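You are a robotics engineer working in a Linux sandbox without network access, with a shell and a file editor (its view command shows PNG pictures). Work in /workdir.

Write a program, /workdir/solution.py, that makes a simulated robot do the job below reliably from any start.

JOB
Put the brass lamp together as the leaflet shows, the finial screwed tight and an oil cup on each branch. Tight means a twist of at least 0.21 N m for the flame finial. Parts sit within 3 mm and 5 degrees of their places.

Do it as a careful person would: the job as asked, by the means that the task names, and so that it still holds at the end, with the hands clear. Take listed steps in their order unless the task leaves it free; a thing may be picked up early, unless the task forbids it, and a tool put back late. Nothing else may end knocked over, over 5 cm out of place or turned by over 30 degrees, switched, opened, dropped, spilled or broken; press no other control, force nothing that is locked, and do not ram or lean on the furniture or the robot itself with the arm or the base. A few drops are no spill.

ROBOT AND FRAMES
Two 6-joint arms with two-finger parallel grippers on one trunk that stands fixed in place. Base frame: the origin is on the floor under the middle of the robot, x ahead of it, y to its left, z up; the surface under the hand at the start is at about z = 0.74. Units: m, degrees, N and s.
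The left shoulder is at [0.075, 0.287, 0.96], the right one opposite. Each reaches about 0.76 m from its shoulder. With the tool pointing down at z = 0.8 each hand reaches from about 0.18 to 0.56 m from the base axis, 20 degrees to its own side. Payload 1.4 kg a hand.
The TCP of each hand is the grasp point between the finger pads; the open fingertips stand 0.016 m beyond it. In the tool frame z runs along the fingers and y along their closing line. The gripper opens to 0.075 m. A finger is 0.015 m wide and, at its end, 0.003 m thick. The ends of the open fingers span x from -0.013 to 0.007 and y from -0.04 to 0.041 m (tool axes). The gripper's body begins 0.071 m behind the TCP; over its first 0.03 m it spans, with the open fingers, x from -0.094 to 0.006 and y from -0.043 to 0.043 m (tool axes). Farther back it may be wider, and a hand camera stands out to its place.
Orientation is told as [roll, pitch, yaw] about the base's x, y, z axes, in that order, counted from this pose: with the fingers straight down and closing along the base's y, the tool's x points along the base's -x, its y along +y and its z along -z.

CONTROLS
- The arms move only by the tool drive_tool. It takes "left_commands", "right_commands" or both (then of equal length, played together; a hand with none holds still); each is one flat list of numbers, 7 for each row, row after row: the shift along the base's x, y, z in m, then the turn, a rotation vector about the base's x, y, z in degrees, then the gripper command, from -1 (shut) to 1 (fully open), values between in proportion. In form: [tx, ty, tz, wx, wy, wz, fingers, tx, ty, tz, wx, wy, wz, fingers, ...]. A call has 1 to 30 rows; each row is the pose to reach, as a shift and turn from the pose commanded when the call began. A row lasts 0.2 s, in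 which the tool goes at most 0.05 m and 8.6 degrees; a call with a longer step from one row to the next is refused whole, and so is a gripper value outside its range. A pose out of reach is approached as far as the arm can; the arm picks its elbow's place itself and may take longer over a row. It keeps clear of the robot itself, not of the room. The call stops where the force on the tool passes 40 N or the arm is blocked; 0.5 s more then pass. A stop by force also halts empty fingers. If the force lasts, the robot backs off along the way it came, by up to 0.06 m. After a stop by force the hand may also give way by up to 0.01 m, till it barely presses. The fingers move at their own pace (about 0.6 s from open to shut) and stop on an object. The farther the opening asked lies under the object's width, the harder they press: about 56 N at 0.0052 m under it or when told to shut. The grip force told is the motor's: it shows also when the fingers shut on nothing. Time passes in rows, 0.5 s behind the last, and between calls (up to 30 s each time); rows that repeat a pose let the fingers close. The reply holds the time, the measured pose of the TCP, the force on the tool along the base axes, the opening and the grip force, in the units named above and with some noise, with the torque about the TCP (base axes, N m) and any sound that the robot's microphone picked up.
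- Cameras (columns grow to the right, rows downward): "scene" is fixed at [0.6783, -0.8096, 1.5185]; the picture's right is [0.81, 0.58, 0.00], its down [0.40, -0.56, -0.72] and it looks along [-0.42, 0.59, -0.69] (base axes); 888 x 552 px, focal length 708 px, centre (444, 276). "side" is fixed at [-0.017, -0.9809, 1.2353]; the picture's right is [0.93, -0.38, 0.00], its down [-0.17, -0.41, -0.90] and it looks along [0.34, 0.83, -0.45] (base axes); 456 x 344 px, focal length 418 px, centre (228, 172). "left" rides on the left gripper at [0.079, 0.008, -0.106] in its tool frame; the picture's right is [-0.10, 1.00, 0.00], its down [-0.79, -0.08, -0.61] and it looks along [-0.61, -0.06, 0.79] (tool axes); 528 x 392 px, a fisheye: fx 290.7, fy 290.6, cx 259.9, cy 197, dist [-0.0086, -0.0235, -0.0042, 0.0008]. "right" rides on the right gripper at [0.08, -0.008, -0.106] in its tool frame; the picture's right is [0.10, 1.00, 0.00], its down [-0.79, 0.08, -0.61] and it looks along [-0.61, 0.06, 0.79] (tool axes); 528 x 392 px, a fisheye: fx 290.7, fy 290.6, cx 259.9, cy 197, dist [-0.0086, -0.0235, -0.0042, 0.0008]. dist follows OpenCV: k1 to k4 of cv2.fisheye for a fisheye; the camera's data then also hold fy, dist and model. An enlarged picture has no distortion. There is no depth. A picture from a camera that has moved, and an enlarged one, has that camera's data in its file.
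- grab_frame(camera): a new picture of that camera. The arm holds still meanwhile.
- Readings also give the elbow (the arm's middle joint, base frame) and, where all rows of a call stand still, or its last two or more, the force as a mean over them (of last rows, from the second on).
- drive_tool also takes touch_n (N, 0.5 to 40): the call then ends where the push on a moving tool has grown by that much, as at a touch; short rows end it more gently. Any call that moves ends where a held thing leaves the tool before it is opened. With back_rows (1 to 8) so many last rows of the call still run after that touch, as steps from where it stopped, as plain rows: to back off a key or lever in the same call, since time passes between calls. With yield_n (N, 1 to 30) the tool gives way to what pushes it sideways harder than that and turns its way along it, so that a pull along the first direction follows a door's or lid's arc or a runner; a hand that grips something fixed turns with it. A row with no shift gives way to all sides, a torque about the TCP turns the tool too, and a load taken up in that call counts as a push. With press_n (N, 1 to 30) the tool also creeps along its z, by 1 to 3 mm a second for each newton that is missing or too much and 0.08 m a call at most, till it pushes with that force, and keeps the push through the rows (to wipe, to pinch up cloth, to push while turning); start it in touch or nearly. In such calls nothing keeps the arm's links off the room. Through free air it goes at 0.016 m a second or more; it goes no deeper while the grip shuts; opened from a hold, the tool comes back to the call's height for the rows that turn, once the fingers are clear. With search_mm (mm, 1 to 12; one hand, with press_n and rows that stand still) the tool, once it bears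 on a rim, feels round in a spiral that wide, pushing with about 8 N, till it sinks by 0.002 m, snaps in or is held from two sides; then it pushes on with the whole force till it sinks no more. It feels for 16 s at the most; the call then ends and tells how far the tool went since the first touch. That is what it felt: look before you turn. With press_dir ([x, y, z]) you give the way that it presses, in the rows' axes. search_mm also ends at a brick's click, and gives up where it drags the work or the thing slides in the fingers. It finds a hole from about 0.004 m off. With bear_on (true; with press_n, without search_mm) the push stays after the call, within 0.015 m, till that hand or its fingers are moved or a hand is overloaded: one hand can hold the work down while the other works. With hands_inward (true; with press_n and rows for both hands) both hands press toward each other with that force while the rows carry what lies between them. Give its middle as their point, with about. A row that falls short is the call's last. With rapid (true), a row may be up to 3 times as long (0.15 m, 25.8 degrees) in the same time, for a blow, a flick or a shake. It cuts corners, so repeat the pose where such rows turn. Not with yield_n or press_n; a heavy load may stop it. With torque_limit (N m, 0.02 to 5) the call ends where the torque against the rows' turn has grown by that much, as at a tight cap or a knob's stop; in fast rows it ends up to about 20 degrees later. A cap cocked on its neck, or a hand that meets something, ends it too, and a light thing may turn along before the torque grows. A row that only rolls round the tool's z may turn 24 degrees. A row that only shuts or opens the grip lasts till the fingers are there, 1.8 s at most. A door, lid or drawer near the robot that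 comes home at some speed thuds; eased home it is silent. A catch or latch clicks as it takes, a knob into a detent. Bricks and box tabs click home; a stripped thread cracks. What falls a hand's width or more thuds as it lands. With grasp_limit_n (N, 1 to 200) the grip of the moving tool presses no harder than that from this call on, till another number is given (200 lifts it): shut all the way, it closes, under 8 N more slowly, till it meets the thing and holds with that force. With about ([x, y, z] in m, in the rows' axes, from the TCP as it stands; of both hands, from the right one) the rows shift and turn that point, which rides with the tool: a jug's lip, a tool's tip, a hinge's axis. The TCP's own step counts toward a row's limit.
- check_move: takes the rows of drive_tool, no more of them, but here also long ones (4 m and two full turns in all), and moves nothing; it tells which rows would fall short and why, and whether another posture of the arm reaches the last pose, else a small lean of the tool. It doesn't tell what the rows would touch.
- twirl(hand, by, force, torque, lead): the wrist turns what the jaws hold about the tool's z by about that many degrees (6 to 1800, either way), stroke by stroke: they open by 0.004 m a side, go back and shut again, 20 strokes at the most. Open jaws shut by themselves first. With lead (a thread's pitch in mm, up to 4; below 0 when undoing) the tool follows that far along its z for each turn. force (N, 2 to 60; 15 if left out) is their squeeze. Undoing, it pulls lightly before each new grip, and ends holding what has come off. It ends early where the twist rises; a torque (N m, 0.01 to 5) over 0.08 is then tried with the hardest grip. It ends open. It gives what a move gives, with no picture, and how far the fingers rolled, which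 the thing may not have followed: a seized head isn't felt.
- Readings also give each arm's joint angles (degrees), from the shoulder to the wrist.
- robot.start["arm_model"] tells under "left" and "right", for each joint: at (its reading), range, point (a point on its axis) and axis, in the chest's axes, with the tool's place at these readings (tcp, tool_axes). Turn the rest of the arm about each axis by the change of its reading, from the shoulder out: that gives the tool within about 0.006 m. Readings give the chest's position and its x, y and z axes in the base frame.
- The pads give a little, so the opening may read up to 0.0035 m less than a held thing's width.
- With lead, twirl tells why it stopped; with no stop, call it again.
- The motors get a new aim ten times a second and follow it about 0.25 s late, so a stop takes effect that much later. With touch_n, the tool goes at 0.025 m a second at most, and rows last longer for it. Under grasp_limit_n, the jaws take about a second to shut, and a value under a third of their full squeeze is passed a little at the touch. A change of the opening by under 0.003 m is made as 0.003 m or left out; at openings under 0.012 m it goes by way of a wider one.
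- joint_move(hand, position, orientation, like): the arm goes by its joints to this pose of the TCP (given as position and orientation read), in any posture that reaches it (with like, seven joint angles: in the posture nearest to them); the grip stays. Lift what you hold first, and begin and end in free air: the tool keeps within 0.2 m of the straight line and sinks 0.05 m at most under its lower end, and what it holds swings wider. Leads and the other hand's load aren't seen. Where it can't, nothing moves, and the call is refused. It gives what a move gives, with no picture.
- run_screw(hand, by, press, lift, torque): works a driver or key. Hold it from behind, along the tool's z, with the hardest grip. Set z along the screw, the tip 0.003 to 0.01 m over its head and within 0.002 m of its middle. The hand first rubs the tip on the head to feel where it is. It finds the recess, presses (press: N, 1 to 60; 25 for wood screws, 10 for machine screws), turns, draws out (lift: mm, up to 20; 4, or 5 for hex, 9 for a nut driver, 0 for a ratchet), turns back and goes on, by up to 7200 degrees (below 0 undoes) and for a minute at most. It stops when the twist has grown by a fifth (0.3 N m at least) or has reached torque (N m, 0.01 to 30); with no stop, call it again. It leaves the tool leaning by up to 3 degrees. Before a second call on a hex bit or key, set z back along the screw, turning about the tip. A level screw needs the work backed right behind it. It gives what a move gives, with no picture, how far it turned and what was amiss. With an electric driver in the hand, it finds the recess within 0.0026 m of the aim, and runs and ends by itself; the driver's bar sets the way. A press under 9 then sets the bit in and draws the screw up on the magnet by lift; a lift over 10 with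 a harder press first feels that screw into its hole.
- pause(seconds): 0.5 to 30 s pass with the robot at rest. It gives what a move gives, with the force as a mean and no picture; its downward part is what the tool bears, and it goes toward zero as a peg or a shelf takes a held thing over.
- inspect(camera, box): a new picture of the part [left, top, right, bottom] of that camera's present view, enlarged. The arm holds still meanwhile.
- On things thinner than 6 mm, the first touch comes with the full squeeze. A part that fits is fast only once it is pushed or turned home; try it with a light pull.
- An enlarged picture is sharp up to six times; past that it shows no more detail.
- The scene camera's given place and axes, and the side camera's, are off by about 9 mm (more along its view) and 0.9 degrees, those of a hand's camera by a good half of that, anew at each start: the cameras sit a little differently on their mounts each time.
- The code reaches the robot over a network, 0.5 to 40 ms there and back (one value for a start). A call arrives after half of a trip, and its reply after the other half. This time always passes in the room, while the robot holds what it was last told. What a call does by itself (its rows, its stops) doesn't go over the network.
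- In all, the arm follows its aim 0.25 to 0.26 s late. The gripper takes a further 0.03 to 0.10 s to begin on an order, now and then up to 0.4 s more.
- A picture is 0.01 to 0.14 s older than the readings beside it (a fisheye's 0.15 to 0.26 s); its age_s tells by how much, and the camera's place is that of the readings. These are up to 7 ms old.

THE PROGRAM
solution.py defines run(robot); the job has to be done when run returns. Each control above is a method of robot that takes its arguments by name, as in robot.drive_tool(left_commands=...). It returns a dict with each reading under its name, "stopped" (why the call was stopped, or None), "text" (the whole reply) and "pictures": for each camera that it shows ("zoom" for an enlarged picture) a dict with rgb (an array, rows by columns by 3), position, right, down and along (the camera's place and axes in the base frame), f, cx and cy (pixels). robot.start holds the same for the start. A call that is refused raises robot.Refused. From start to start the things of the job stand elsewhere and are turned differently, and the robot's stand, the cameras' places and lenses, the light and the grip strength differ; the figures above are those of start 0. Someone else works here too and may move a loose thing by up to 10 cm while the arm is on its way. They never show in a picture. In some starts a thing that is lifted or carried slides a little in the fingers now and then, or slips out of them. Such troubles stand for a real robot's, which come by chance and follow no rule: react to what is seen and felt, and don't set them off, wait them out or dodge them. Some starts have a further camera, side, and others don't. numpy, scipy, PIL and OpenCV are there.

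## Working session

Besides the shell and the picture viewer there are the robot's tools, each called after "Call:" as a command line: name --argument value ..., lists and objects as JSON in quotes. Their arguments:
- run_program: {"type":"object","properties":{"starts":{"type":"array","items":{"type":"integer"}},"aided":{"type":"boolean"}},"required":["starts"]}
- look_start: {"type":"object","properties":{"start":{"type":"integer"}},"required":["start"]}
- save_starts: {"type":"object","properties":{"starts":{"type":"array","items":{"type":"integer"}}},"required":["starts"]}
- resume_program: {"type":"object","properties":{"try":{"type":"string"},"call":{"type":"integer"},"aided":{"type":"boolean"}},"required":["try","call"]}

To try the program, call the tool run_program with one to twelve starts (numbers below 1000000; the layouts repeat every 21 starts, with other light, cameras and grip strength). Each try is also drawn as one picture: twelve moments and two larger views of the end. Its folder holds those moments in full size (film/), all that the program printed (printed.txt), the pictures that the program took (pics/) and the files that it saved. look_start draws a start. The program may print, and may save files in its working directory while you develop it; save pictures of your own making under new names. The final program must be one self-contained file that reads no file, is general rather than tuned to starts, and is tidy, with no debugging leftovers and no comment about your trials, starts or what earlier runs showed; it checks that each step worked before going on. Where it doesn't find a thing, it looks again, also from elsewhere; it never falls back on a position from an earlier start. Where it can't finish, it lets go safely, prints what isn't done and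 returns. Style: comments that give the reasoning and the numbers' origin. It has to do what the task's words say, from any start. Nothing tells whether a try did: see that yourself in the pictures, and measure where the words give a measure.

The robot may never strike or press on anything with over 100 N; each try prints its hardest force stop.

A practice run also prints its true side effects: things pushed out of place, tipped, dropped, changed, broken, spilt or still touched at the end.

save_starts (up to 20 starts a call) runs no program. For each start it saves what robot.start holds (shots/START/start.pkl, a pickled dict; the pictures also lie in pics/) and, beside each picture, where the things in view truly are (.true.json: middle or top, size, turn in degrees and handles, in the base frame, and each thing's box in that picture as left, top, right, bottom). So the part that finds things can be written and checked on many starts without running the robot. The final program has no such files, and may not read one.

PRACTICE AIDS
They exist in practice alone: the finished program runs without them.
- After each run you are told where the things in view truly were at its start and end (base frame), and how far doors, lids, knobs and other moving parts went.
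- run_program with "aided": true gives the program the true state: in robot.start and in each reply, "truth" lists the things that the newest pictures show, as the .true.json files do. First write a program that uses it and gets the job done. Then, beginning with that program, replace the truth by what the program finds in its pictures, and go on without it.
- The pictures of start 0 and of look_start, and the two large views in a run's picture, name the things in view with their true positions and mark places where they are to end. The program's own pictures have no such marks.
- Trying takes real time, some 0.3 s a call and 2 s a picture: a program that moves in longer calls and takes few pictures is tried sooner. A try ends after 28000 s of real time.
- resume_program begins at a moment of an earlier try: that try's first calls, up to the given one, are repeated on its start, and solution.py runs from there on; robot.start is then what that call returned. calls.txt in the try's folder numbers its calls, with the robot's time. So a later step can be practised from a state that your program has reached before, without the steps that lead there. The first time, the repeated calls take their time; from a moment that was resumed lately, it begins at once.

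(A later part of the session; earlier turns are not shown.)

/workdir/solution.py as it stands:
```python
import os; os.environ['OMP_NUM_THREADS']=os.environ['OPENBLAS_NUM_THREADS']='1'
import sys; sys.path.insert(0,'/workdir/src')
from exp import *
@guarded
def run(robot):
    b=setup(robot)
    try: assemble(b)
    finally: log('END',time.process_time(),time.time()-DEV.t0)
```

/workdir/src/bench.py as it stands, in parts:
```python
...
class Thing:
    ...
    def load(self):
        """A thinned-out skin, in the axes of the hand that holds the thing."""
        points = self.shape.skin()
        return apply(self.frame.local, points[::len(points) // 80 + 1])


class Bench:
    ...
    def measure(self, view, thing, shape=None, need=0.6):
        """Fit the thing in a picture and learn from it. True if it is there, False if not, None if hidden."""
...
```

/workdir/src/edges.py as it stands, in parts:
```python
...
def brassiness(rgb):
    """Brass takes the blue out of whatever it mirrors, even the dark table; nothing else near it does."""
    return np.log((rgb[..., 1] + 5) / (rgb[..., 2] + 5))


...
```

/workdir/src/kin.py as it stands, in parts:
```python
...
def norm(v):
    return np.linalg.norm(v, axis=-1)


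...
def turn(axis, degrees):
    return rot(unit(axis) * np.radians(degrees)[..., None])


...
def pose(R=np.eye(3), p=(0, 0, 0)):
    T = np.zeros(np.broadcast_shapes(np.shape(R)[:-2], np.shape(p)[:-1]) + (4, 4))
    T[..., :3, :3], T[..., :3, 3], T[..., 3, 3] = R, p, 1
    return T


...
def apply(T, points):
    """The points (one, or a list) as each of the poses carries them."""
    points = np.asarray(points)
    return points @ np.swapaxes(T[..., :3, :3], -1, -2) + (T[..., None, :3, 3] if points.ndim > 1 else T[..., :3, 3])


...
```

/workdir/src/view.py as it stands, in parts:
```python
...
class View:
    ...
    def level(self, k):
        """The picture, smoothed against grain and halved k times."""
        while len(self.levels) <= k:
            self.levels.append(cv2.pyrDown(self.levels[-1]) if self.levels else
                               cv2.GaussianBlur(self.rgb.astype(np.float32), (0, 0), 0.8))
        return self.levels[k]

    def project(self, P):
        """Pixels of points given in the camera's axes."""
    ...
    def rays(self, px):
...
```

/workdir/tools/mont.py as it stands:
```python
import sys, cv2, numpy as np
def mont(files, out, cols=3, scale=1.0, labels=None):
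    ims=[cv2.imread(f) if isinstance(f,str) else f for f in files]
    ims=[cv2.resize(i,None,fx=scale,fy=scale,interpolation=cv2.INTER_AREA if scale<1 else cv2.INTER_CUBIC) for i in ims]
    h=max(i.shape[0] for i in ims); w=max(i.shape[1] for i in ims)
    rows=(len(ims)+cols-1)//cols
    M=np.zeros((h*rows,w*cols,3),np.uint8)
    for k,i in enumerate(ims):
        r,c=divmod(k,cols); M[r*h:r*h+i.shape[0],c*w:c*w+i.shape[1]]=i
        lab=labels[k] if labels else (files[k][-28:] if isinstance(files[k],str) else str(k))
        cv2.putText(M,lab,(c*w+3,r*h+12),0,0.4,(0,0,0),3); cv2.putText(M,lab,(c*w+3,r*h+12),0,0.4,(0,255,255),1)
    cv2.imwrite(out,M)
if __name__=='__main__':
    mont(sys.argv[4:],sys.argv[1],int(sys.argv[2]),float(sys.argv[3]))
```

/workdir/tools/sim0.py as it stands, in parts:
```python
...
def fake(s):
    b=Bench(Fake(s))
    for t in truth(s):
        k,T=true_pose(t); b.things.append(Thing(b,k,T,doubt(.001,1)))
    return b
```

View /workdir/runs/024_start4/film.png

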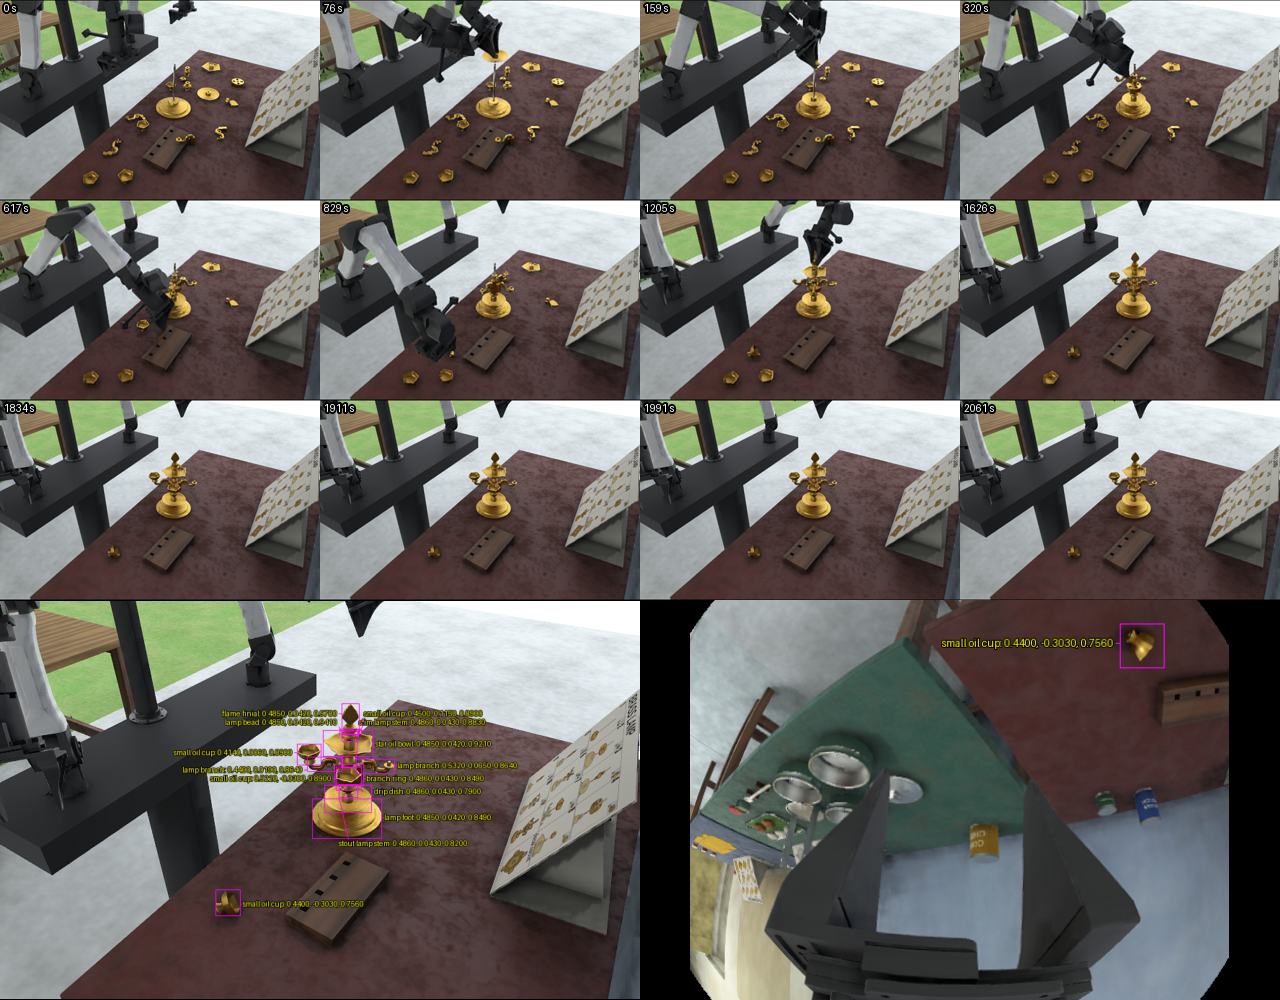

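```bash
cd /workdir; awk '$1>=380 && $1<=432' runs/024_start4/log.txt | cut -c1-170; ls runs/024_start4/pics | awk -F_ '$1>=392 && $1<=430' | grep png | tr '\n' ' '
```

```text
 380    fit#244 left ring q 0.89 sur 1 share 0.74 [-0.1 -0.2  0.1] 
 380    fit#245 left branch q 0.74 sur 1 share 0.99 [-0.6 -0.8 -0.4] 
 380    fit#246 left branch+ q 0.78 sur 1 share 0.99 [-0.2 -1.4 -0.3] 
 380    fit#247 left branch+ q 0.87 sur 4 share 0.99 [ 3.9 -9.6  1.5] 
 380    fit#248 left branch+ q 0.93 sur 4 share 0.96 [  4.8 -11.3   2.1] 
 382 off [  4.   -9.3  20.9 -15.3  -8.4  -6.8] sd [29.4 29.7 29.4 21.3  9.9 21. ]
 382 TROUBLE a pose is out of the right arm's reach
 386 put down branch [49.3 -7.1 74.7] -33.43 [0.1 1.  0. ]
 388    fit#249 right branch q 0.68 sur 1 share 0.88 [-0.1  1.8  2.5] 
 388    fit#250 right branch+ q 0.71 sur 1 share 0.89 [0.1 1.8 2.7] 
 388    fit#251 right branch+ q 0.72 sur 1 share 0.89 [0.1 1.7 3.1] REJECTED
 388    fit#252 right branch+ q 0.67 sur 0 share 0.89 [0.3 1.7 2.7] REJECTED
 390    down 4.0 [ 0.8  0.1  8.6  4.6 -2.3  0.8] [-2.4 -0.1  0.2]
 394    fit#253 right branch q 0.91 sur 2 share 1.00 [1.2 3.1 0. ] 
 395 PLAN branch 2.66 ('right', np.int64(839), np.int64(0)) 0
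 395 RELAY branch 2.66 1.12 5.41 ('right', np.float64(1.792434004053273))
 398    fit#254 right branch q 0.88 sur 4 share 1.00 [ 1.7 -1.2  1.4] 
 399       settle [ 0.4  0.7 -2.9 -3.7  9.2 -0.3] [-0.2 -7.8  6.  -0.6 -2.7 -1.1]
 400    fit#255 right branch q 0.88 sur 1 share 0.97 [-0.8  0.9  0.1] 
 401       settle [ -4.4  -1.6 -14.   -4.   18.7   1.8] [ -0.2 -17.7   2.5   7.7  -2.7  -0.7]
 402       settle [ -4.3  -1.5 -13.2  -2.7  17.7   1.1] [ -0.2 -26.4  -4.3  15.9  -1.1  -0.7]
 403       settle [ -4.4  -1.  -12.7  -1.8  21.5   0.4] [ -0.2 -36.9  -6.   19.    1.8  -0.7]
 403 before close [  4.4   1.   12.7   1.8 -21.5  -0.4]
 404 closed 0.0 11.0
 407 astray right None [  42.8  -16.5   30.6  -43.5 -154.4  -38.6] [ 4.2 -3.1  7.3] [ 29.6  57.3  72.4  36.7 118.8  67.2]
 407 TROUBLE the right arm was stopped or fell short
 413 astray right None [-41.4  14.8 -29.2  40.  152.3  44.6] [2.1 0.2 1. ] [-37.3  -7.5 112.9  61.4  92.5  -3.8]
 413 TROUBLE in recovery the right arm was stopped or fell short
 414 PLAN branch 2.69 ('right', np.int64(839), np.int64(0)) 0
 414 RELAY branch 2.69 1.12 5.97 ('right', np.float64(1.82395129758803))
 417    fit#256 right branch q 0.81 sur 1 share 0.85 [0.7 2.  0.8] 
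 418       settle [  3.    0.7   4.5   1.5 -10.6  -2.7] [ 5.2 -6.8  4.1 -2.9  2.7  5.2]
 419       settle [  1.9   0.1   2.6  -0.9 -10.9  -4.4] [ 5.2 -5.2  3.7 -2.9  2.3  4.2]
 420       settle [ 2.1  0.3  3.5  0.1 -9.6 -2.4] [ 5.2 -3.3  3.7 -2.7  1.6  3.7]
 421    fit#257 right branch q 0.84 sur 0 share 0.83 [-0.  -0.4  0.4] 
 422       settle [-2.2  0.2 -4.  -0.7  5.9 -1.9] [ 5.2 -4.7  2.2 -0.5  1.6  2.9]
 423       settle [-2.6 -0.1 -3.8 -2.5  9.3 -2. ] [ 5.2 -6.3  1.2 -0.1  1.6  2.2]
 424       settle [-3.2 -0.2 -3.5 -3.  11.6 -1.7] [ 5.2 -7.6  0.3 -0.1  1.6  1.5]
 424 before close [  3.2   0.2   3.5   3.  -11.6   1.7]
 425 closed 15.2 20.0
 427    fit#258 right branch q 0.51 sur 2 share 0.74 [0.5 0.5 0.6] REJECTED
 427    fit#259 right branch+ q 0.51 sur 0 share 0.82 [-0.  -0.4 -1. ] REJECTED
 427    fit#260 right branch+ q 0.49 sur 2 share 0.86 [-3.1 -3.   2.7] REJECTED
 427    fit#261 right branch+ q 0.51 sur 6 share 0.83 [  6.   -3.4 -11.6] REJECTED
 427 TROUBLE the branch is not in the fingers as it should be
 430 put down branch [ 46.3 -22.8  74.7] -63.43 [0.1 1.  0. ]
 432    fit#262 right branch q 0.51 sur 2 share 0.76 [1.  0.4 1.1] REJECTED
 432    fit#263 right branch+ q 0.46 sur 1 share 0.84 [-0.6 -0.1 -0.3] REJECTED
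 432    fit#264 right branch+ q 0.53 sur 2 share 0.86 [-4.  -0.8  1. ] REJECTED
 432    fit#265 right branch+ q 0.56 sur 6 share 0.88 [  1.3 -10.4  -8.5] REJECTED
393_zoom.png 394_zoom.png 395_zoom.png 396_zoom.png 401_zoom.png 402_zoom.png 403_zoom.png 404_zoom.png 409_zoom.png 410_zoom.png 411_zoom.png 412_zoom.png 424_zoom.png 425_zoom.png 426_zoom.png 427_zoom.png 
```

```bash
cd /workdir; grep -B5 "not where it was" runs/024_start4/log.txt | grep -E "^ *(619|943|980) " | cut -c1-100; grep -B6 "not where it was" runs/024_start2/log.txt | grep -E "^ *(315|411|418) " | cut -c1-100; awk '$1>=238 && $1<=249 || $1>=330 && $1<=339' runs/024_start1/log.txt | cut -c1-120 | grep -v "fit#.* \(side\|scene\)"
```

```text
 619    fit#384 right finial q 0.49 sur 13 share 1.00 [ 3.2  6.3 -0.3] REJECTED
 619    fit#385 right finial+ q 0.52 sur 9 share 1.00 [ 3.2  6.6 -0.4] REJECTED
 619    fit#386 right finial+ q 0.56 sur 5 share 1.00 [ 6.4  7.6 -1.7] REJECTED
 619 TROUBLE the finial is not where it was
 943    fit#511 left cup q 0.15 sur 6 share 1.00 [ 2.8 -0.1  1.9] REJECTED
 943    fit#512 left cup+ q 0.15 sur 2 share 1.00 [1.9 0.1 1.4] REJECTED
 943    fit#513 left cup+ q 0.14 sur 3 share 1.00 [5.3 6.5 1. ] REJECTED
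 943 TROUBLE the cup is not where it was
 980    fit#532 right cup q 0.48 sur 1 share 1.00 [-1.1  1.  -0.7] REJECTED
 980    fit#533 right cup+ q 0.48 sur 4 share 1.00 [-0.3  4.8  1.3] REJECTED
 980    fit#534 right cup+ q 0.59 sur 4 share 1.00 [-1.3  3.9  4.6] REJECTED
 980 TROUBLE the cup is not where it was
 315    fit#153 left branch q 0.62 sur 23 share 1.00 [9.2 0.4 1.1] REJECTED
 315    fit#154 left branch+ q 0.78 sur 19 share 1.00 [ 9.  -0.6  3.8] REJECTED
 315    fit#155 left branch+ q 0.73 sur 5 share 1.00 [ 7.5 -0.5  5.6] REJECTED
 315 TROUBLE the branch is not where it was
 411    fit#229 right branch q 0.39 sur 4 share 1.00 [-3.7  0.7 -0.3] REJECTED
 411    fit#230 right branch+ q 0.43 sur 3 share 1.00 [-3.8  0.6 -1.2] REJECTED
 411    fit#231 right branch+ q 0.40 sur 1 share 1.00 [-3.3 -0.8 -1.8] REJECTED
 411 TROUBLE the branch is not where it was
 418    fit#232 right branch q 0.39 sur 4 share 1.00 [-4.6 -0.2  0.1] REJECTED
 418    fit#233 right branch+ q 0.38 sur 3 share 1.00 [-4.9  0.1 -0.1] REJECTED
 418    fit#234 right branch+ q 0.44 sur 2 share 1.00 [-5.4  1.2 -1.6] REJECTED
 418 TROUBLE the branch is not where it was
 238 seated [1 1 1 1] [-0.1  0.4 -0. ] 3.38
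 238 CKPT
 238 PLAN branch 1.73 ('right', np.int64(797), np.int64(2)) 0
 242    fit#120 right branch q 0.92 sur 5 share 1.00 [-2.4  1.2 -0.6] 
 243       settle [-0.5 -0.5 -1.6 -2.1  2.9 -0.3] [ 1.8  0.8  0.9 -0.5  2.4  1.3]
 244    fit#121 right branch q 0.94 sur 3 share 0.94 [-1.4  0.1 -0.8] 
 245       settle [-4.2 -0.7 -9.1 -2.6 19.6  0.7] [  1.9 -11.5   0.    2.6   2.5   1.3]
 246       settle [-4.3 -0.7 -8.1 -2.4 17.8  2.3] [  1.9 -21.4  -1.2   5.4   2.5   1.3]
 247       settle [-4.5 -0.4 -7.5  0.5 18.1 -2.9] [  1.9 -30.1  -2.4   6.9   2.5   0.6]
 247 before close [  4.5   0.4   7.5  -0.5 -18.1   2.9]
 248 closed 0.0 11.0
 330 seated [1 1 1 1] [-0.3 -0.4 -0.3] 3.06
 330 CKPT
 330 PLAN branch 2.14 ('left', np.int64(797), np.int64(0)) 0
 334    fit#170 left branch q 0.90 sur 1 share 1.00 [-0.2 -0.9  0.2] 
 335       settle [ 0.1  0.8 -0.2 -2.4 -0.6  4.7] [-1.  -0.  -1.1  1.7 -0.4  0.9]
 336    fit#171 left branch q 0.91 sur 2 share 0.95 [-0.6 -0.3 -0.7] 
 337       settle [ 0.1  0.4  0.3 -0.4  0.   1.8] [-0.7  0.2 -1.1  1.5 -0.4  0.9]
 337 before close [-0.1 -0.4 -0.3  0.4 -0.  -1.8]
 338 closed 17.3 11.0
```

```bash
cd /workdir; python3 - <<'E'
import sys; sys.path.insert(0,'tools')
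from mont import mont
L=[('4',386),('4',511),('4',534),('2',154),('2',229),('1',120),('1',121),('1',170),('1',171),('4',255)]
mont(['runs/024_start%s/fits/%04d.jpg'%x for x in L],'v/f.png',5,1,[str(x) for x in L])
E
```

```text
(no output)
```

View /workdir/v/f.png

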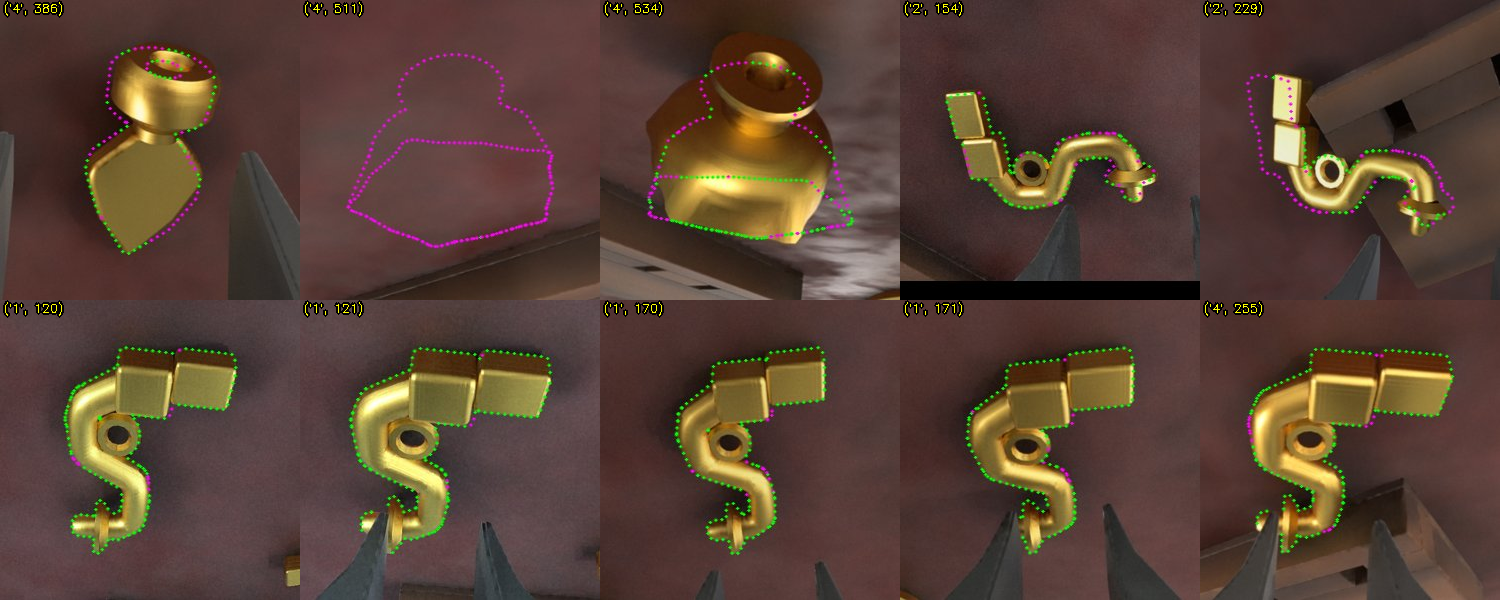

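```bash
cd /workdir
python3 tools/mont.py v/m.png 3 0.55 $(for s in 1 2 3 5 8 11 14 17 19; do echo shots/$s/pics/000_scene.png; done)
```

```text
(no output)
```

View /workdir/v/m.png

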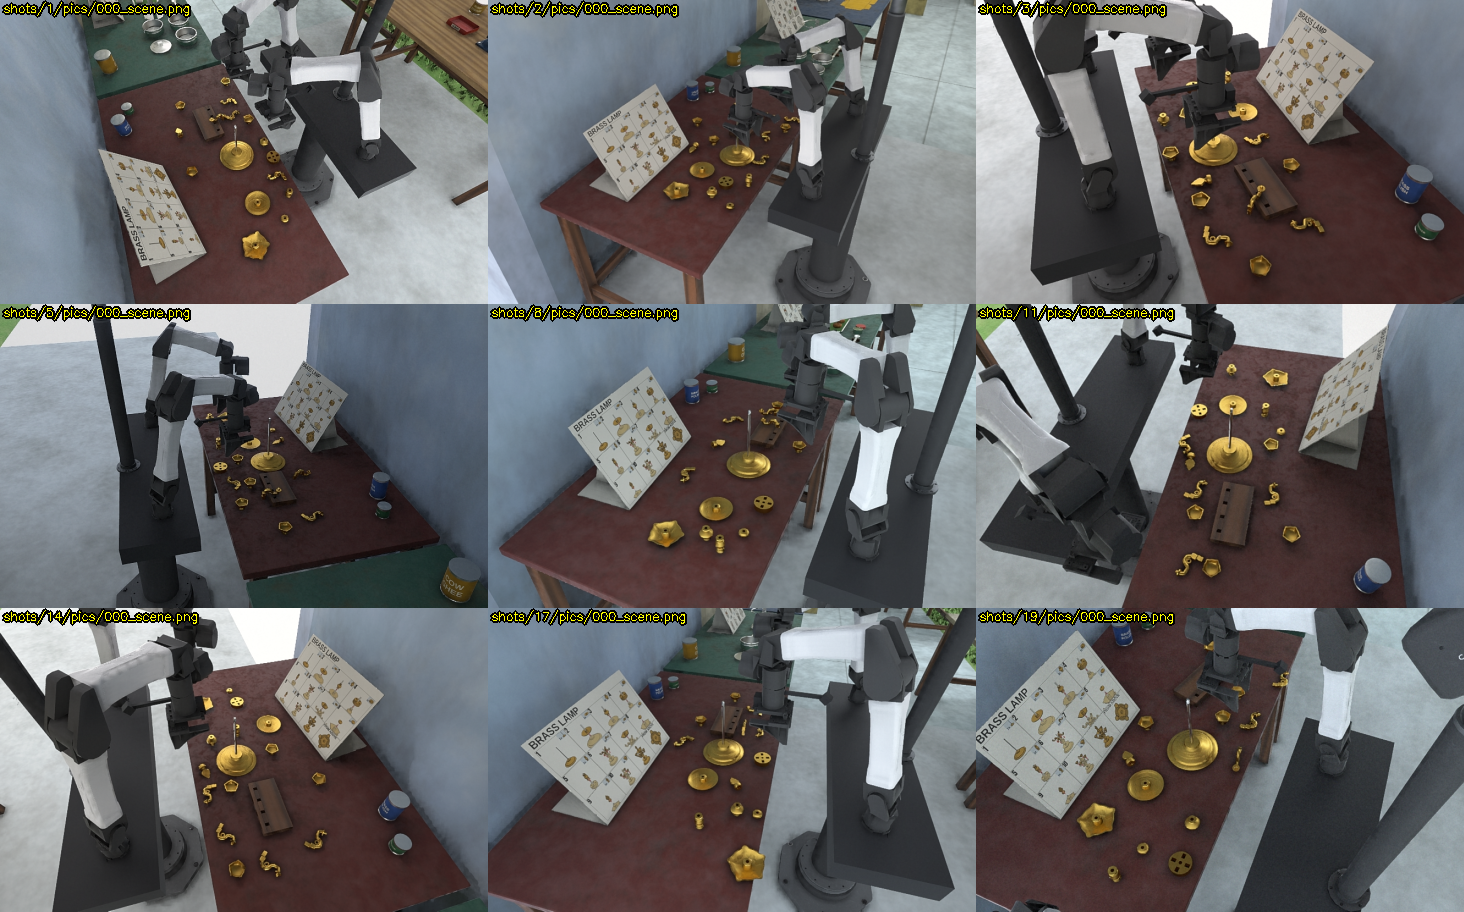

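```bash
cd /workdir; ls shots/*/pics/000_side.png | cut -d/ -f2 | tr '\n' ' '; cat > tools/t9.py <<'E'
from sim0 import *
for s in range(0,40,3):
    b=fake(s)
    foot=[t for t in b.things if t.kind=='foot'][0]
    out=[]
    for c in b.lenses:
        v=b.lenses[c]; im=v.level(0)
        def col(P):
            px=np.rint(v.project(apply(inv(v.read),P))).astype(int); ok=(px>=0).all(1)&(px<[v.w,v.h]).all(1)
            if ok.sum()<3: return '      -      '
            q=np.median(im[px[ok,1],px[ok,0]],0); return '%3d %5.2f %5.2f'%(q[1],np.log((q[0]+5)/(q[1]+5)),brassiness(q))
        if c not in('scene','right'): continue
        g=np.random.default_rng(0); f=foot.T[:3,3]
        out.append(c[:2]+' T '+col(f+g.uniform([-.05,-.35,0],[.2,.3,0],(200,3)))+' B '+col(f+g.uniform([.01,-.22,.018],[.04,-.15,.018],(40,3)))+' F '+col(f+g.uniform([-.04,-.04,.02],[.04,.04,.02],(40,3))))
    print(s,' | '.join(out))
E
cd tools; python3 t9.py; cd ..; python3 tools/mont.py v/m.png 2 1 shots/14/pics/000_scene.png shots/8/pics/000_scene.png
```

```text
0 1 10 11 12 13 14 15 16 17 18 19 2 20 21 22 23 24 25 26 27 28 29 3 30 31 32 33 34 35 36 37 38 39 4 5 6 7 8 9 0 sc T  61  0.22  0.05 B  59  0.19  0.08 F 102  0.16  0.61 | ri T  61  0.23  0.07 B  56  0.22  0.09 F 123  0.15  0.67
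3 sc T  47  0.32  0.06 B  55  0.24  0.10 F 104  0.22  0.69 | ri T  43  0.22  0.15 B  21  0.38  0.17 F 107  0.15  0.71
6 sc T  55  0.25  0.13 B  57  0.17  0.09 F 105  0.22  0.71 | ri T  45  0.19  0.08 B  46  0.07  0.14 F  88  0.15  0.68
9 sc T  55  0.21  0.05 B  54  0.17  0.09 F 110  0.16  0.66 | ri T  53  0.26  0.16 B  28  0.33  0.03 F 119  0.19  0.70
12 sc T  46  0.36  0.10 B  63  0.22  0.10 F  94  0.25  0.74 | ri T  52  0.20  0.20 B  55  0.27  0.22 F  86  0.20  0.68
15 sc T  51  0.31  0.12 B  68 -0.02 -0.02 F  97  0.16  0.66 | ri T  61  0.25  0.08 B  32  0.25  0.16 F 155  0.20  0.67
18 sc T  61  0.28  0.08 B  55  0.20  0.06 F 148  0.15  0.53 | ri T  48  0.19  0.05 B  50  0.21  0.21 F  38 -0.08  0.03
21 sc T  50  0.29  0.05 B  56  0.20  0.10 F  78  0.21  0.63 | ri T  55  0.31  0.13 B  53  0.28  0.20 F 116  0.21  0.72
24 sc T  48  0.36  0.08 B  50  0.19  0.10 F 115  0.23  0.72 | ri T  48  0.21  0.11 B  23  0.35  0.03 F  95  0.17  0.63
27 sc T  46  0.30  0.15 B  42  0.26  0.11 F 109  0.22  0.72 | ri T  48  0.19  0.10 B  54  0.12  0.05 F  82  0.22  0.68
30 sc T  42  0.34  0.05 B  53  0.13  0.06 F  89  0.21  0.73 | ri T  54  0.25  0.12 B  32  0.35  0.06 F 101  0.21  0.67
33 sc T  42  0.33  0.05 B  56  0.23  0.17 F 115  0.19  0.69 | ri T  51  0.19  0.16 B  56  0.15 -0.01 F  86  0.18  0.67
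36 sc T  62  0.23  0.08 B  54  0.22  0.12 F 125  0.22  0.67 | ri T  56  0.19  0.02 B  27  0.27  0.20 F 126  0.18  0.59
39 sc T  50  0.27  0.11 B  44  0.19  0.09 F 140  0.15  0.64 | ri T  53  0.29  0.05 B  54  0.23  0.12 F 130  0.21  0.73
```

View /workdir/v/m.png

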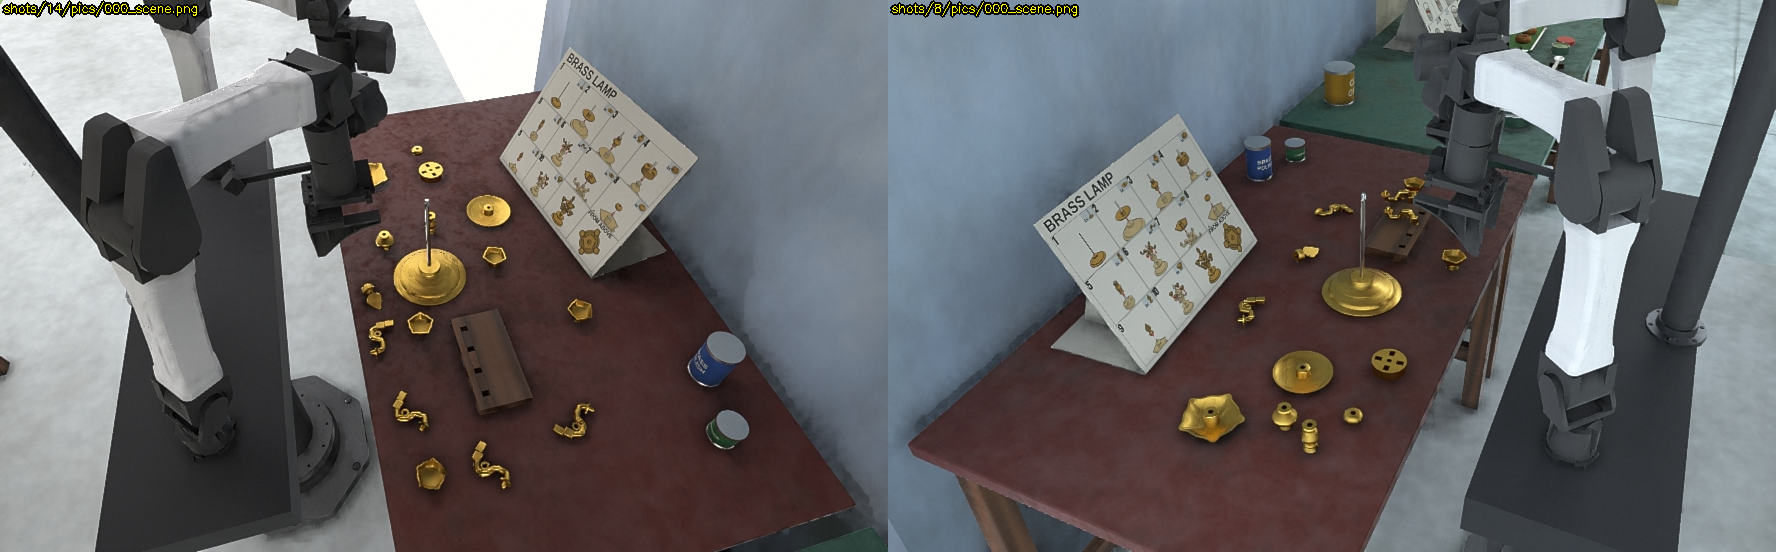

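```bash
cd /workdir; python3 - <<'E'
import cv2,pickle,numpy as np
for s,pts in ((14,[(600,450),(500,365),(465,350),(440,290),(620,150),(60,500)]),(8,[(250,470),(505,238),(474,300),(250,250)])):
    im=cv2.imread(f'shots/{s}/pics/000_scene.png')[:,:,::-1]; p=pickle.load(open(f'shots/{s}/start.pkl','rb'))['pictures']['scene']['rgb']
    print([ (im[y-2:y+3,x-2:x+3].reshape(-1,3).mean(0).round().tolist()) for x,y in pts], np.abs(im.astype(int)-p).max())
E
cat > tools/t9.py <<'E'
from sim0 import *
from scipy.optimize import least_squares
def calibrated(s):
    b=fake(s)
    for n in b.fixed:
        v=b.lenses[n]; v.camera=b.cameras[n]; v.name=n
        for t in sorted(b.things,key=lambda t:-t.shape.radius): b.measure(v,t)
    return b
if __name__=='__main__':
  for s,C,B in ((14,[(499,160),(593,278),(698,158),(570,46)],[(452,319),(499,309),(532,397),(479,408)]),(8,[(258,373),(369,239),(293,114),(144,225)],None)):
    b=calibrated(s); v=b.lenses['scene']; cam=b.cameras['scene'].T
    def board(p):
        x,y,yaw,w,h,lean,z=p
        return apply(pose(turn(UP,yaw),[x,y,TABLE+z]),np.array([[0,w/2,0],[0,-w/2,0],[h*np.sin(np.radians(lean)),-w/2,h*np.cos(np.radians(lean))],[h*np.sin(np.radians(lean)),w/2,h*np.cos(np.radians(lean))]]))
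    r=least_squares(lambda p:np.r_[(v.project(apply(inv(cam),board(p)))-C).ravel(),(p[6]-.004)*1000],[.7,.1,0,.3,.3,35,0]); print((r.x*[1e3,1e3,1,1e3,1e3,1,1e3]),r.fun, [t.T[:3,3]*1000 for t in b.things if t.kind=='foot'])
    if B:
      for h in (.014,.018,.022):
        d=v.rays(B)@cam[:3,:3].T; P=cam[:3,3]+d*((TABLE+h-cam[2,3])/d[:,2])[:,None]; print(norm(P-np.roll(P,1,0))*1000,P.mean(0)*1000)
E
cd tools; python3 t9.py; python3 -c "
import cv2
im=cv2.imread('../shots/14/pics/000_scene.png')[295:430,430:560]; im2=cv2.imread('../shots/3/pics/000_scene.png')[275:410,460:590]
cv2.imwrite('../v/m.png',cv2.hconcat([cv2.resize(cv2.convertScaleAbs(i,alpha=2),None,fx=5,fy=5,interpolation=cv2.INTER_CUBIC) for i in (im,im2)]))"
```

```text
[[70.0, 43.0, 41.0], [78.0, 59.0, 48.0], [72.0, 55.0, 47.0], [102.0, 81.0, 35.0], [163.0, 159.0, 149.0], [168.0, 171.0, 170.0]] 0
[[87.0, 59.0, 59.0], [76.0, 59.0, 47.0], [117.0, 96.0, 43.0], [167.0, 171.0, 167.0]] 0
[741.7 102.2   8.3 417.5 300.2  29.3   4. ] [ 1.  -0.5 -0.8  0.3  0.7 -0.5 -0.9  0.7  0. ] [array([450.1, -10.3, 740.4])]
[185.6  94.3 188.7  93.7] [ 510.7 -226.9  754. ]
[184.7  93.8 187.7  93.3] [ 509.8 -229.   758. ]
[183.8  93.3 186.8  92.8] [ 508.9 -231.1  762. ]
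[740.  107.1   2.2 424.9 297.3  30.4   4. ] [-1.3  0.   1.5  0.2 -1.5 -0.6  1.3  0.3  0. ] [array([486.7, -28.3, 739.5])]
```

View /workdir/v/m.png

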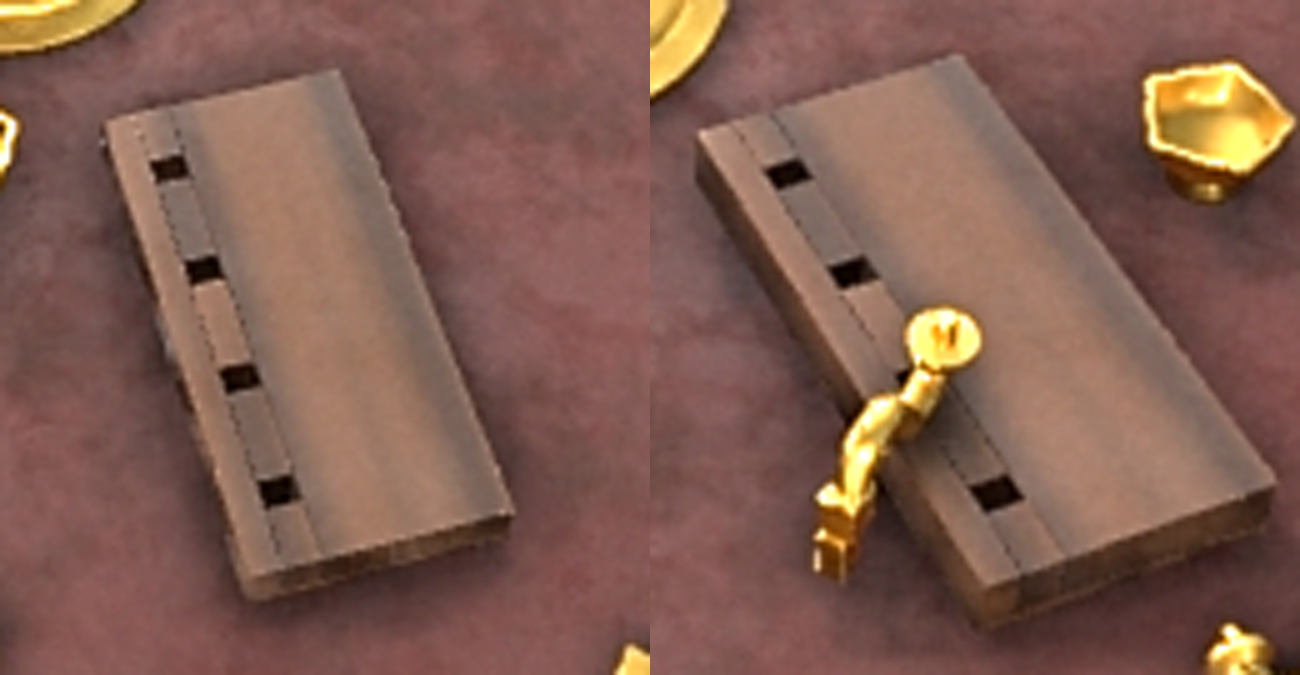

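```bash
cd /workdir; awk '$1>=374 && $1<=392 || $1>=444 && $1<=458' runs/024_start2/log.txt | cut -c1-175 | grep -v "fit#"; awk '$1>=991 && $1<=999' runs/024_start4/log.txt | cut -c1-175
```

```text
 375       settle [-1.5 -0.3  2.4 -3.  -0.2  3.2] [ -0.8  25.1   3.7 -28.8  -1.5  -1.3]
 377       settle [-5.   0.1 -3.3 -2.  12.5  1.3] [ -1.4  24.5   1.  -28.5  -1.7  -1.3]
 378       settle [-3.5  0.3 -0.7 -0.8  5.4  2. ] [ -1.4  24.5  -3.  -28.5  -1.7  -1.3]
 379       settle [-3.3  0.2 -0.8 -0.8  5.3  2. ] [ -1.4  25.3  -6.3 -28.5  -1.7  -1.3]
 379 before close [ 3.3 -0.2  0.8  0.8 -5.3 -2. ]
 380 closed 8.9 11.0
 382 in hand 8.9 [ 1.7  0.9 -0.5 -4.4  3.2  1.2]
 384 astray right None [  4.4  -1.9 -21.1  -9.7  16.7  -0. ] [-0.4 -0.4  0.3] [ 65.3  59.4  96.9 -72.1 132.8 -93. ]
 384 TROUBLE the right arm was stopped or fell short
 387 put down branch [ 44.6 -23.7  74.7] 56.57 [0.1 1.  0. ]
 391    down 4.0 [  9.5   2.9  15.3   7.6 -37.1  -0.7] [-2.5 -0.1  5.2]
 444       settle [ 2.   0.9 -1.4 -8.3 -3.6 -7.8] [  7.5  -4.4 -11.8  14.3  15.2   6.4]
 446       settle [-1.2 -1.4 -1.2 -9.3  1.3  1.7] [  7.5  -4.9 -12.3  13.8  13.1   6.4]
 447       settle [ 1.6  1.   0.6 -2.4 -4.3  0.9] [  7.5  -4.9 -12.3  13.8  12.1   6.4]
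 448       settle [ 1.3  0.9  0.5  1.  -8.4  1.5] [  7.5  -4.4 -12.4  15.1  11.2   6.4]
 448 before close [-1.3 -0.9 -0.5 -1.   8.4 -1.5]
 449 closed 18.8 20.0
 451 in hand 18.8 [-0.8 -0.1 -0.8 -0.2 -0.3 -1.6]
 452 astray right None [  5.7   3.2  33.4  64.5 -42.6 -19.2] [0.8 0.4 1.6] [ 61.3  36.5 118.3 -71.  120.    1.5]
 452 TROUBLE the right arm was stopped or fell short
 455 put down branch [ 47.1 -15.   74.7] 176.57 [0.1 1.  0. ]
 456 astray right None [ -4.4   0.2 -25.8 -64.4  -6.5  27.7] [-0.5  0.   1. ] [ 32.8  45.8  87.1  48.9  93.4 -54.6]
 456 TROUBLE in recovery the right arm was stopped or fell short
 456 PLAN branch 1.93 ('left', np.int64(839), np.int64(0)) 0
 458 TROUBLE a pose is out of the left arm's reach
 991 closed 44.8 46.6
 993    fit#537 right cup q 0.92 sur 6 share 0.92 [-1.2  1.   0.1] 
 993 in hand 44.8 [ 0.1  1.4 -0.3  0.4 -0.1 -0.7]
 994 face left 0 5 0.22
 995 astray left None [  29.9   22.9   75.6 -164.1 -181.7  185.9] [1.3 7.5 9. ] [ 53.9  18.  110.1 -23.7 148.8  26.7]
 995 face left 0 20 0.33
 996 astray left None [ -27.2  -20.3  -78.7  115.6  177.7 -222. ] [ 0.2 -0.3 -0.5] [ 64.1  18.6 100.9  28.1 123.9  40.9]
 996 face left 0 35 0.42
 998    fit#538 right branch q 0.48 sur 0 share 0.49 [0.7 0.1 0.4] REJECTED
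 998    fit#539 right branch+ q 0.44 sur 9 share 0.49 [2.  2.2 3.6] REJECTED
 998    fit#540 right branch+ q 0.79 sur 7 share 0.46 [5.7 2.6 6.9] 
 998    fit#541 right cup q 0.84 sur 6 share 0.88 [0.1 0.1 1.1] 
 999    fit#542 left branch q 0.68 sur 7 share 0.76 [ 0.6 -3.  -4.6] 
 999    fit#543 left branch+ q 0.79 sur 6 share 0.75 [-1.1 -3.7 -4.1] 
 999    fit#544 left branch+ q 0.79 sur 2 share 0.74 [-1.2 -3.9 -4.3] 
 999    fit#545 left cup q 0.64 sur 4 share 0.34 [4.1 0.4 0.2] 
 999    fit#546 left cup+ q 0.68 sur 5 share 0.40 [2.2 1.3 0.8] 
 999    fit#547 left cup+ q 1.00 sur 3 share 0.38 [ 0.1 -0.5  3.8] 
 999 off [-11.5 -19.3   5.2 -11.2   2.7   7.3] sd [40.6 39.  37.7 11.8 10.1 13.1]
```

```bash
cd /workdir; grep -l check_move runs/*/solution.py; for f in $(grep -l check_move runs/*/solution.py | head -3); do d=$(dirname $f); echo == $d; cat $d/printed.txt $d/log.txt 2>/dev/null | head -8 | cut -c1-500; done; grep -n "sag\|settle" runs/024_start2/log.txt | awk '{print $1,$2,$(NF-5),$(NF-4),$(NF-3),$(NF-2),$(NF-1),$NF}' | awk '$2>=300 && $2<=378' | head -30
```

```text
runs/004_start0/solution.py
runs/004_start15/solution.py
runs/004_start4/solution.py
runs/004_start7/solution.py
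runs/011_start5/solution.py
runs/014_start0/solution.py
runs/014_start30/solution.py
runs/014_start5/solution.py
== runs/004_start0
/workdir/runs/004_start0 2 ['.link', 'solution.py', 'printed.txt', 'pics']
hold 0.41 0.8 [0.3268, -0.2208, 0.9648] [0.3, 0.2, 0.0] [0.0, 0.0, 0.4] [14.1, 10.8, 0.0, 96.3, 73.0, 89.7, 14.1] None []
t: 0.8
left_position: [0.2619, 0.0822, 1.0125]
left_orientation: [0.3, -0.2, 0.0]
left_contact_force: [0.6, 0.1, 0.5]
left_mean force: [0.07, -0.23, -0.09]
left_ft_torque: [0.0, 0.01, 0.01]
== runs/004_start15
/workdir/runs/004_start15 2 ['.link', 'solution.py', 'printed.txt', 'pics']
hold 0.41 0.8 [0.2983, -0.3958, 0.9583] [-0.8, 0.6, 0.0] [0.4, -0.6, -0.3] [-18.2, 6.2, 0.0, 103.1, 71.1, 90.9, -18.2] None []
t: 0.8
left_position: [0.2879, 0.2725, 0.9896]
left_orientation: [0.3, -0.2, 0.1]
left_contact_force: [-0.9, -0.3, -0.2]
left_mean force: [0.18, 0.21, 0.08]
left_ft_torque: [0.04, 0.0, 0.03]
== runs/004_start4
/workdir/runs/004_start4 2 ['.link', 'solution.py', 'printed.txt', 'pics']
hold 0.41 0.8 [0.3102, -0.1214, 0.9633] [0.1, 0.2, 0.2] [0.0, 0.2, 0.1] [31.2, 16.0, 0.0, 90.1, 74.0, 89.8, 31.0] None []
t: 0.8
left_position: [0.2419, 0.4836, 0.962]
left_orientation: [0.7, 0.1, 0.0]
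left_contact_force: [1.0, 1.1, -0.4]
left_mean force: [-0.05, 0.33, 0.55]
left_ft_torque: [-0.03, -0.05, 0.02]
378: 323 [-0.7 -2. 2. -2.2 -0.6 0.7]
380: 325 [-0.6 -3.4 1.1 -2.8 -0.6 -0.8]
381: 326 [-0.6 -4. 1. -2.8 -0.6 -1.3]
382: 327 [-0.6 -4. 1. -2. -0.6 -1.3]
393: 335 [-3.3 22.3 -5.1 -5.5 10.3 -4.7]
422: 354 [-0.7 -1.1 1.2 -1.7 1.7 0.1]
444: 364 [-2.6 -3. 5.5 -3. 1.2 -0.1]
445: 365 [-2.6 -3. 4.3 -2.6 0.8 -0.1]
458: 375 -0.8 25.1 3.7 -28.8 -1.5 -1.3]
460: 377 -1.4 24.5 1. -28.5 -1.7 -1.3]
461: 378 -1.4 24.5 -3. -28.5 -1.7 -1.3]
```

```bash
cd /workdir; grep -n -i "short\|check" runs/004_start0/printed.txt runs/014_start0/*.txt runs/011_start5/*.txt | grep -v calls.txt | head -8 | cut -c1-700; grep -n "check_move" runs/014_start0/solution.py runs/004_start0/solution.py | cut -c1-300;  awk '$1>=328 && $1<=338 || $1>=368 && $1<=375' runs/024_start2/log.txt | cut -c1-175 | grep -v "fit#"
```

```text
runs/004_start0/printed.txt:61:16.098284244537354 {'stopped': None, 'text': 'right hand would fall short: row 2, 3 (row 2: joint 4 at its end (1 is at the shoulder); short by 0.066 m and 0.0 degrees; no clear posture reaches the last pose from here)', 'right hand would fall short': 'row 2, 3 (row 2: joint 4 at its end (1 is at the shoulder); short by 0.066 m and 0.0 degrees; no clear posture reaches the last pose from here)', 'pictures': {}}
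runs/014_start0/solution.py:26:        try: r=robot.check_move(left_commands=[float(x) for x in rows])
runs/004_start0/solution.py:19:    r=robot.check_move(right_commands=[0.1,0,0,0,0,0,1,0.2,0,0,0,0,0,1,0.4,0,0,0,0,0,1]); print(time.time()-t0, r)
 328 closed 18.8 20.0
 330 in hand 18.8 [-0.5  0.4 -0.8 -0.7 -0.7 -1.4]
 331 face left -24 5 0.22
 334 off [-1.3  4.1 37.8 -0.5 -0.4  0.6] sd [2.8 2.4 2.8 4.7 3.8 3.6]
 335       settle [-0.2 -0.5 -0.5  7.9 -1.8 -3.5] [-3.3 22.3 -5.1 -5.5 10.3 -4.7]
 337 off [-0.7  0.7 19.7 -0.5  0.1  0.3] sd [2.  1.7 1.9 3.8 3.1 3.1]
 338    sink 12.66 0.0 [ 0.8  1.  13.6 -0.2 -0.3  0. ] [-0.8  0.1 -0.5]
 370    ring 0.56
 370 PLAN branch 2.15 ('right', np.int64(797), np.int64(0)) 0
 375       settle [-1.5 -0.3  2.4 -3.  -0.2  3.2] [ -0.8  25.1   3.7 -28.8  -1.5  -1.3]
```

```bash
cd /workdir; python3 - <<'E'
import re,numpy as np
np.set_printoptions(precision=1,suppress=True,linewidth=150)
for s in (1,4,2):
    L=[]
    for l in open(f'runs/024_start{s}/log.txt'):
        if 'settle' in l:
            m=re.findall(r'\[([^\]]*)\]',l); L.append([int(l.split()[0])]+[float(x) for x in m[1].split()])
    L=np.array(L); print(s,len(L),np.percentile(np.abs(L[:,1:]),[50,80],axis=0))
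    big=L[np.abs(L[:,1:]).max(1)>9]; print(big[:,0].astype(int)[:40])
E
```

```text
1 77 [[ 0.4  2.5  2.1  4.4  1.7  1.1]
 [ 1.   6.7  3.2 12.6  4.5  1.7]]
[ 60  61  62  72  73  74  75  78  79  80  81 120 151 152 184 185 245 246 247 274 372 373 374 405 406]
4 152 [[ 1.3  3.6  2.1  4.5  2.   1.5]
 [ 3.7  5.5  5.  10.3  5.4  2.2]]
[ 46  47  48  49  52  53  56  57  58  97  98  99 137 138 139 142 209 210 211 212 215 248 249 250 253 254 295 343 401 402 403 475 477 478 491 497 498
 542 543 544]
2 79 [[ 0.5  3.4  3.3  6.1  1.7  1.3]
 [ 1.6  5.   6.7 14.2  5.6  1.7]]
[ 35  36  37  38  41  42  43  44  47  48  56  65  74  75  76 117 118 119 120 123 124 125 126 216 217 218 219 257 335 375 377 378 379 444 446 447 448]
```

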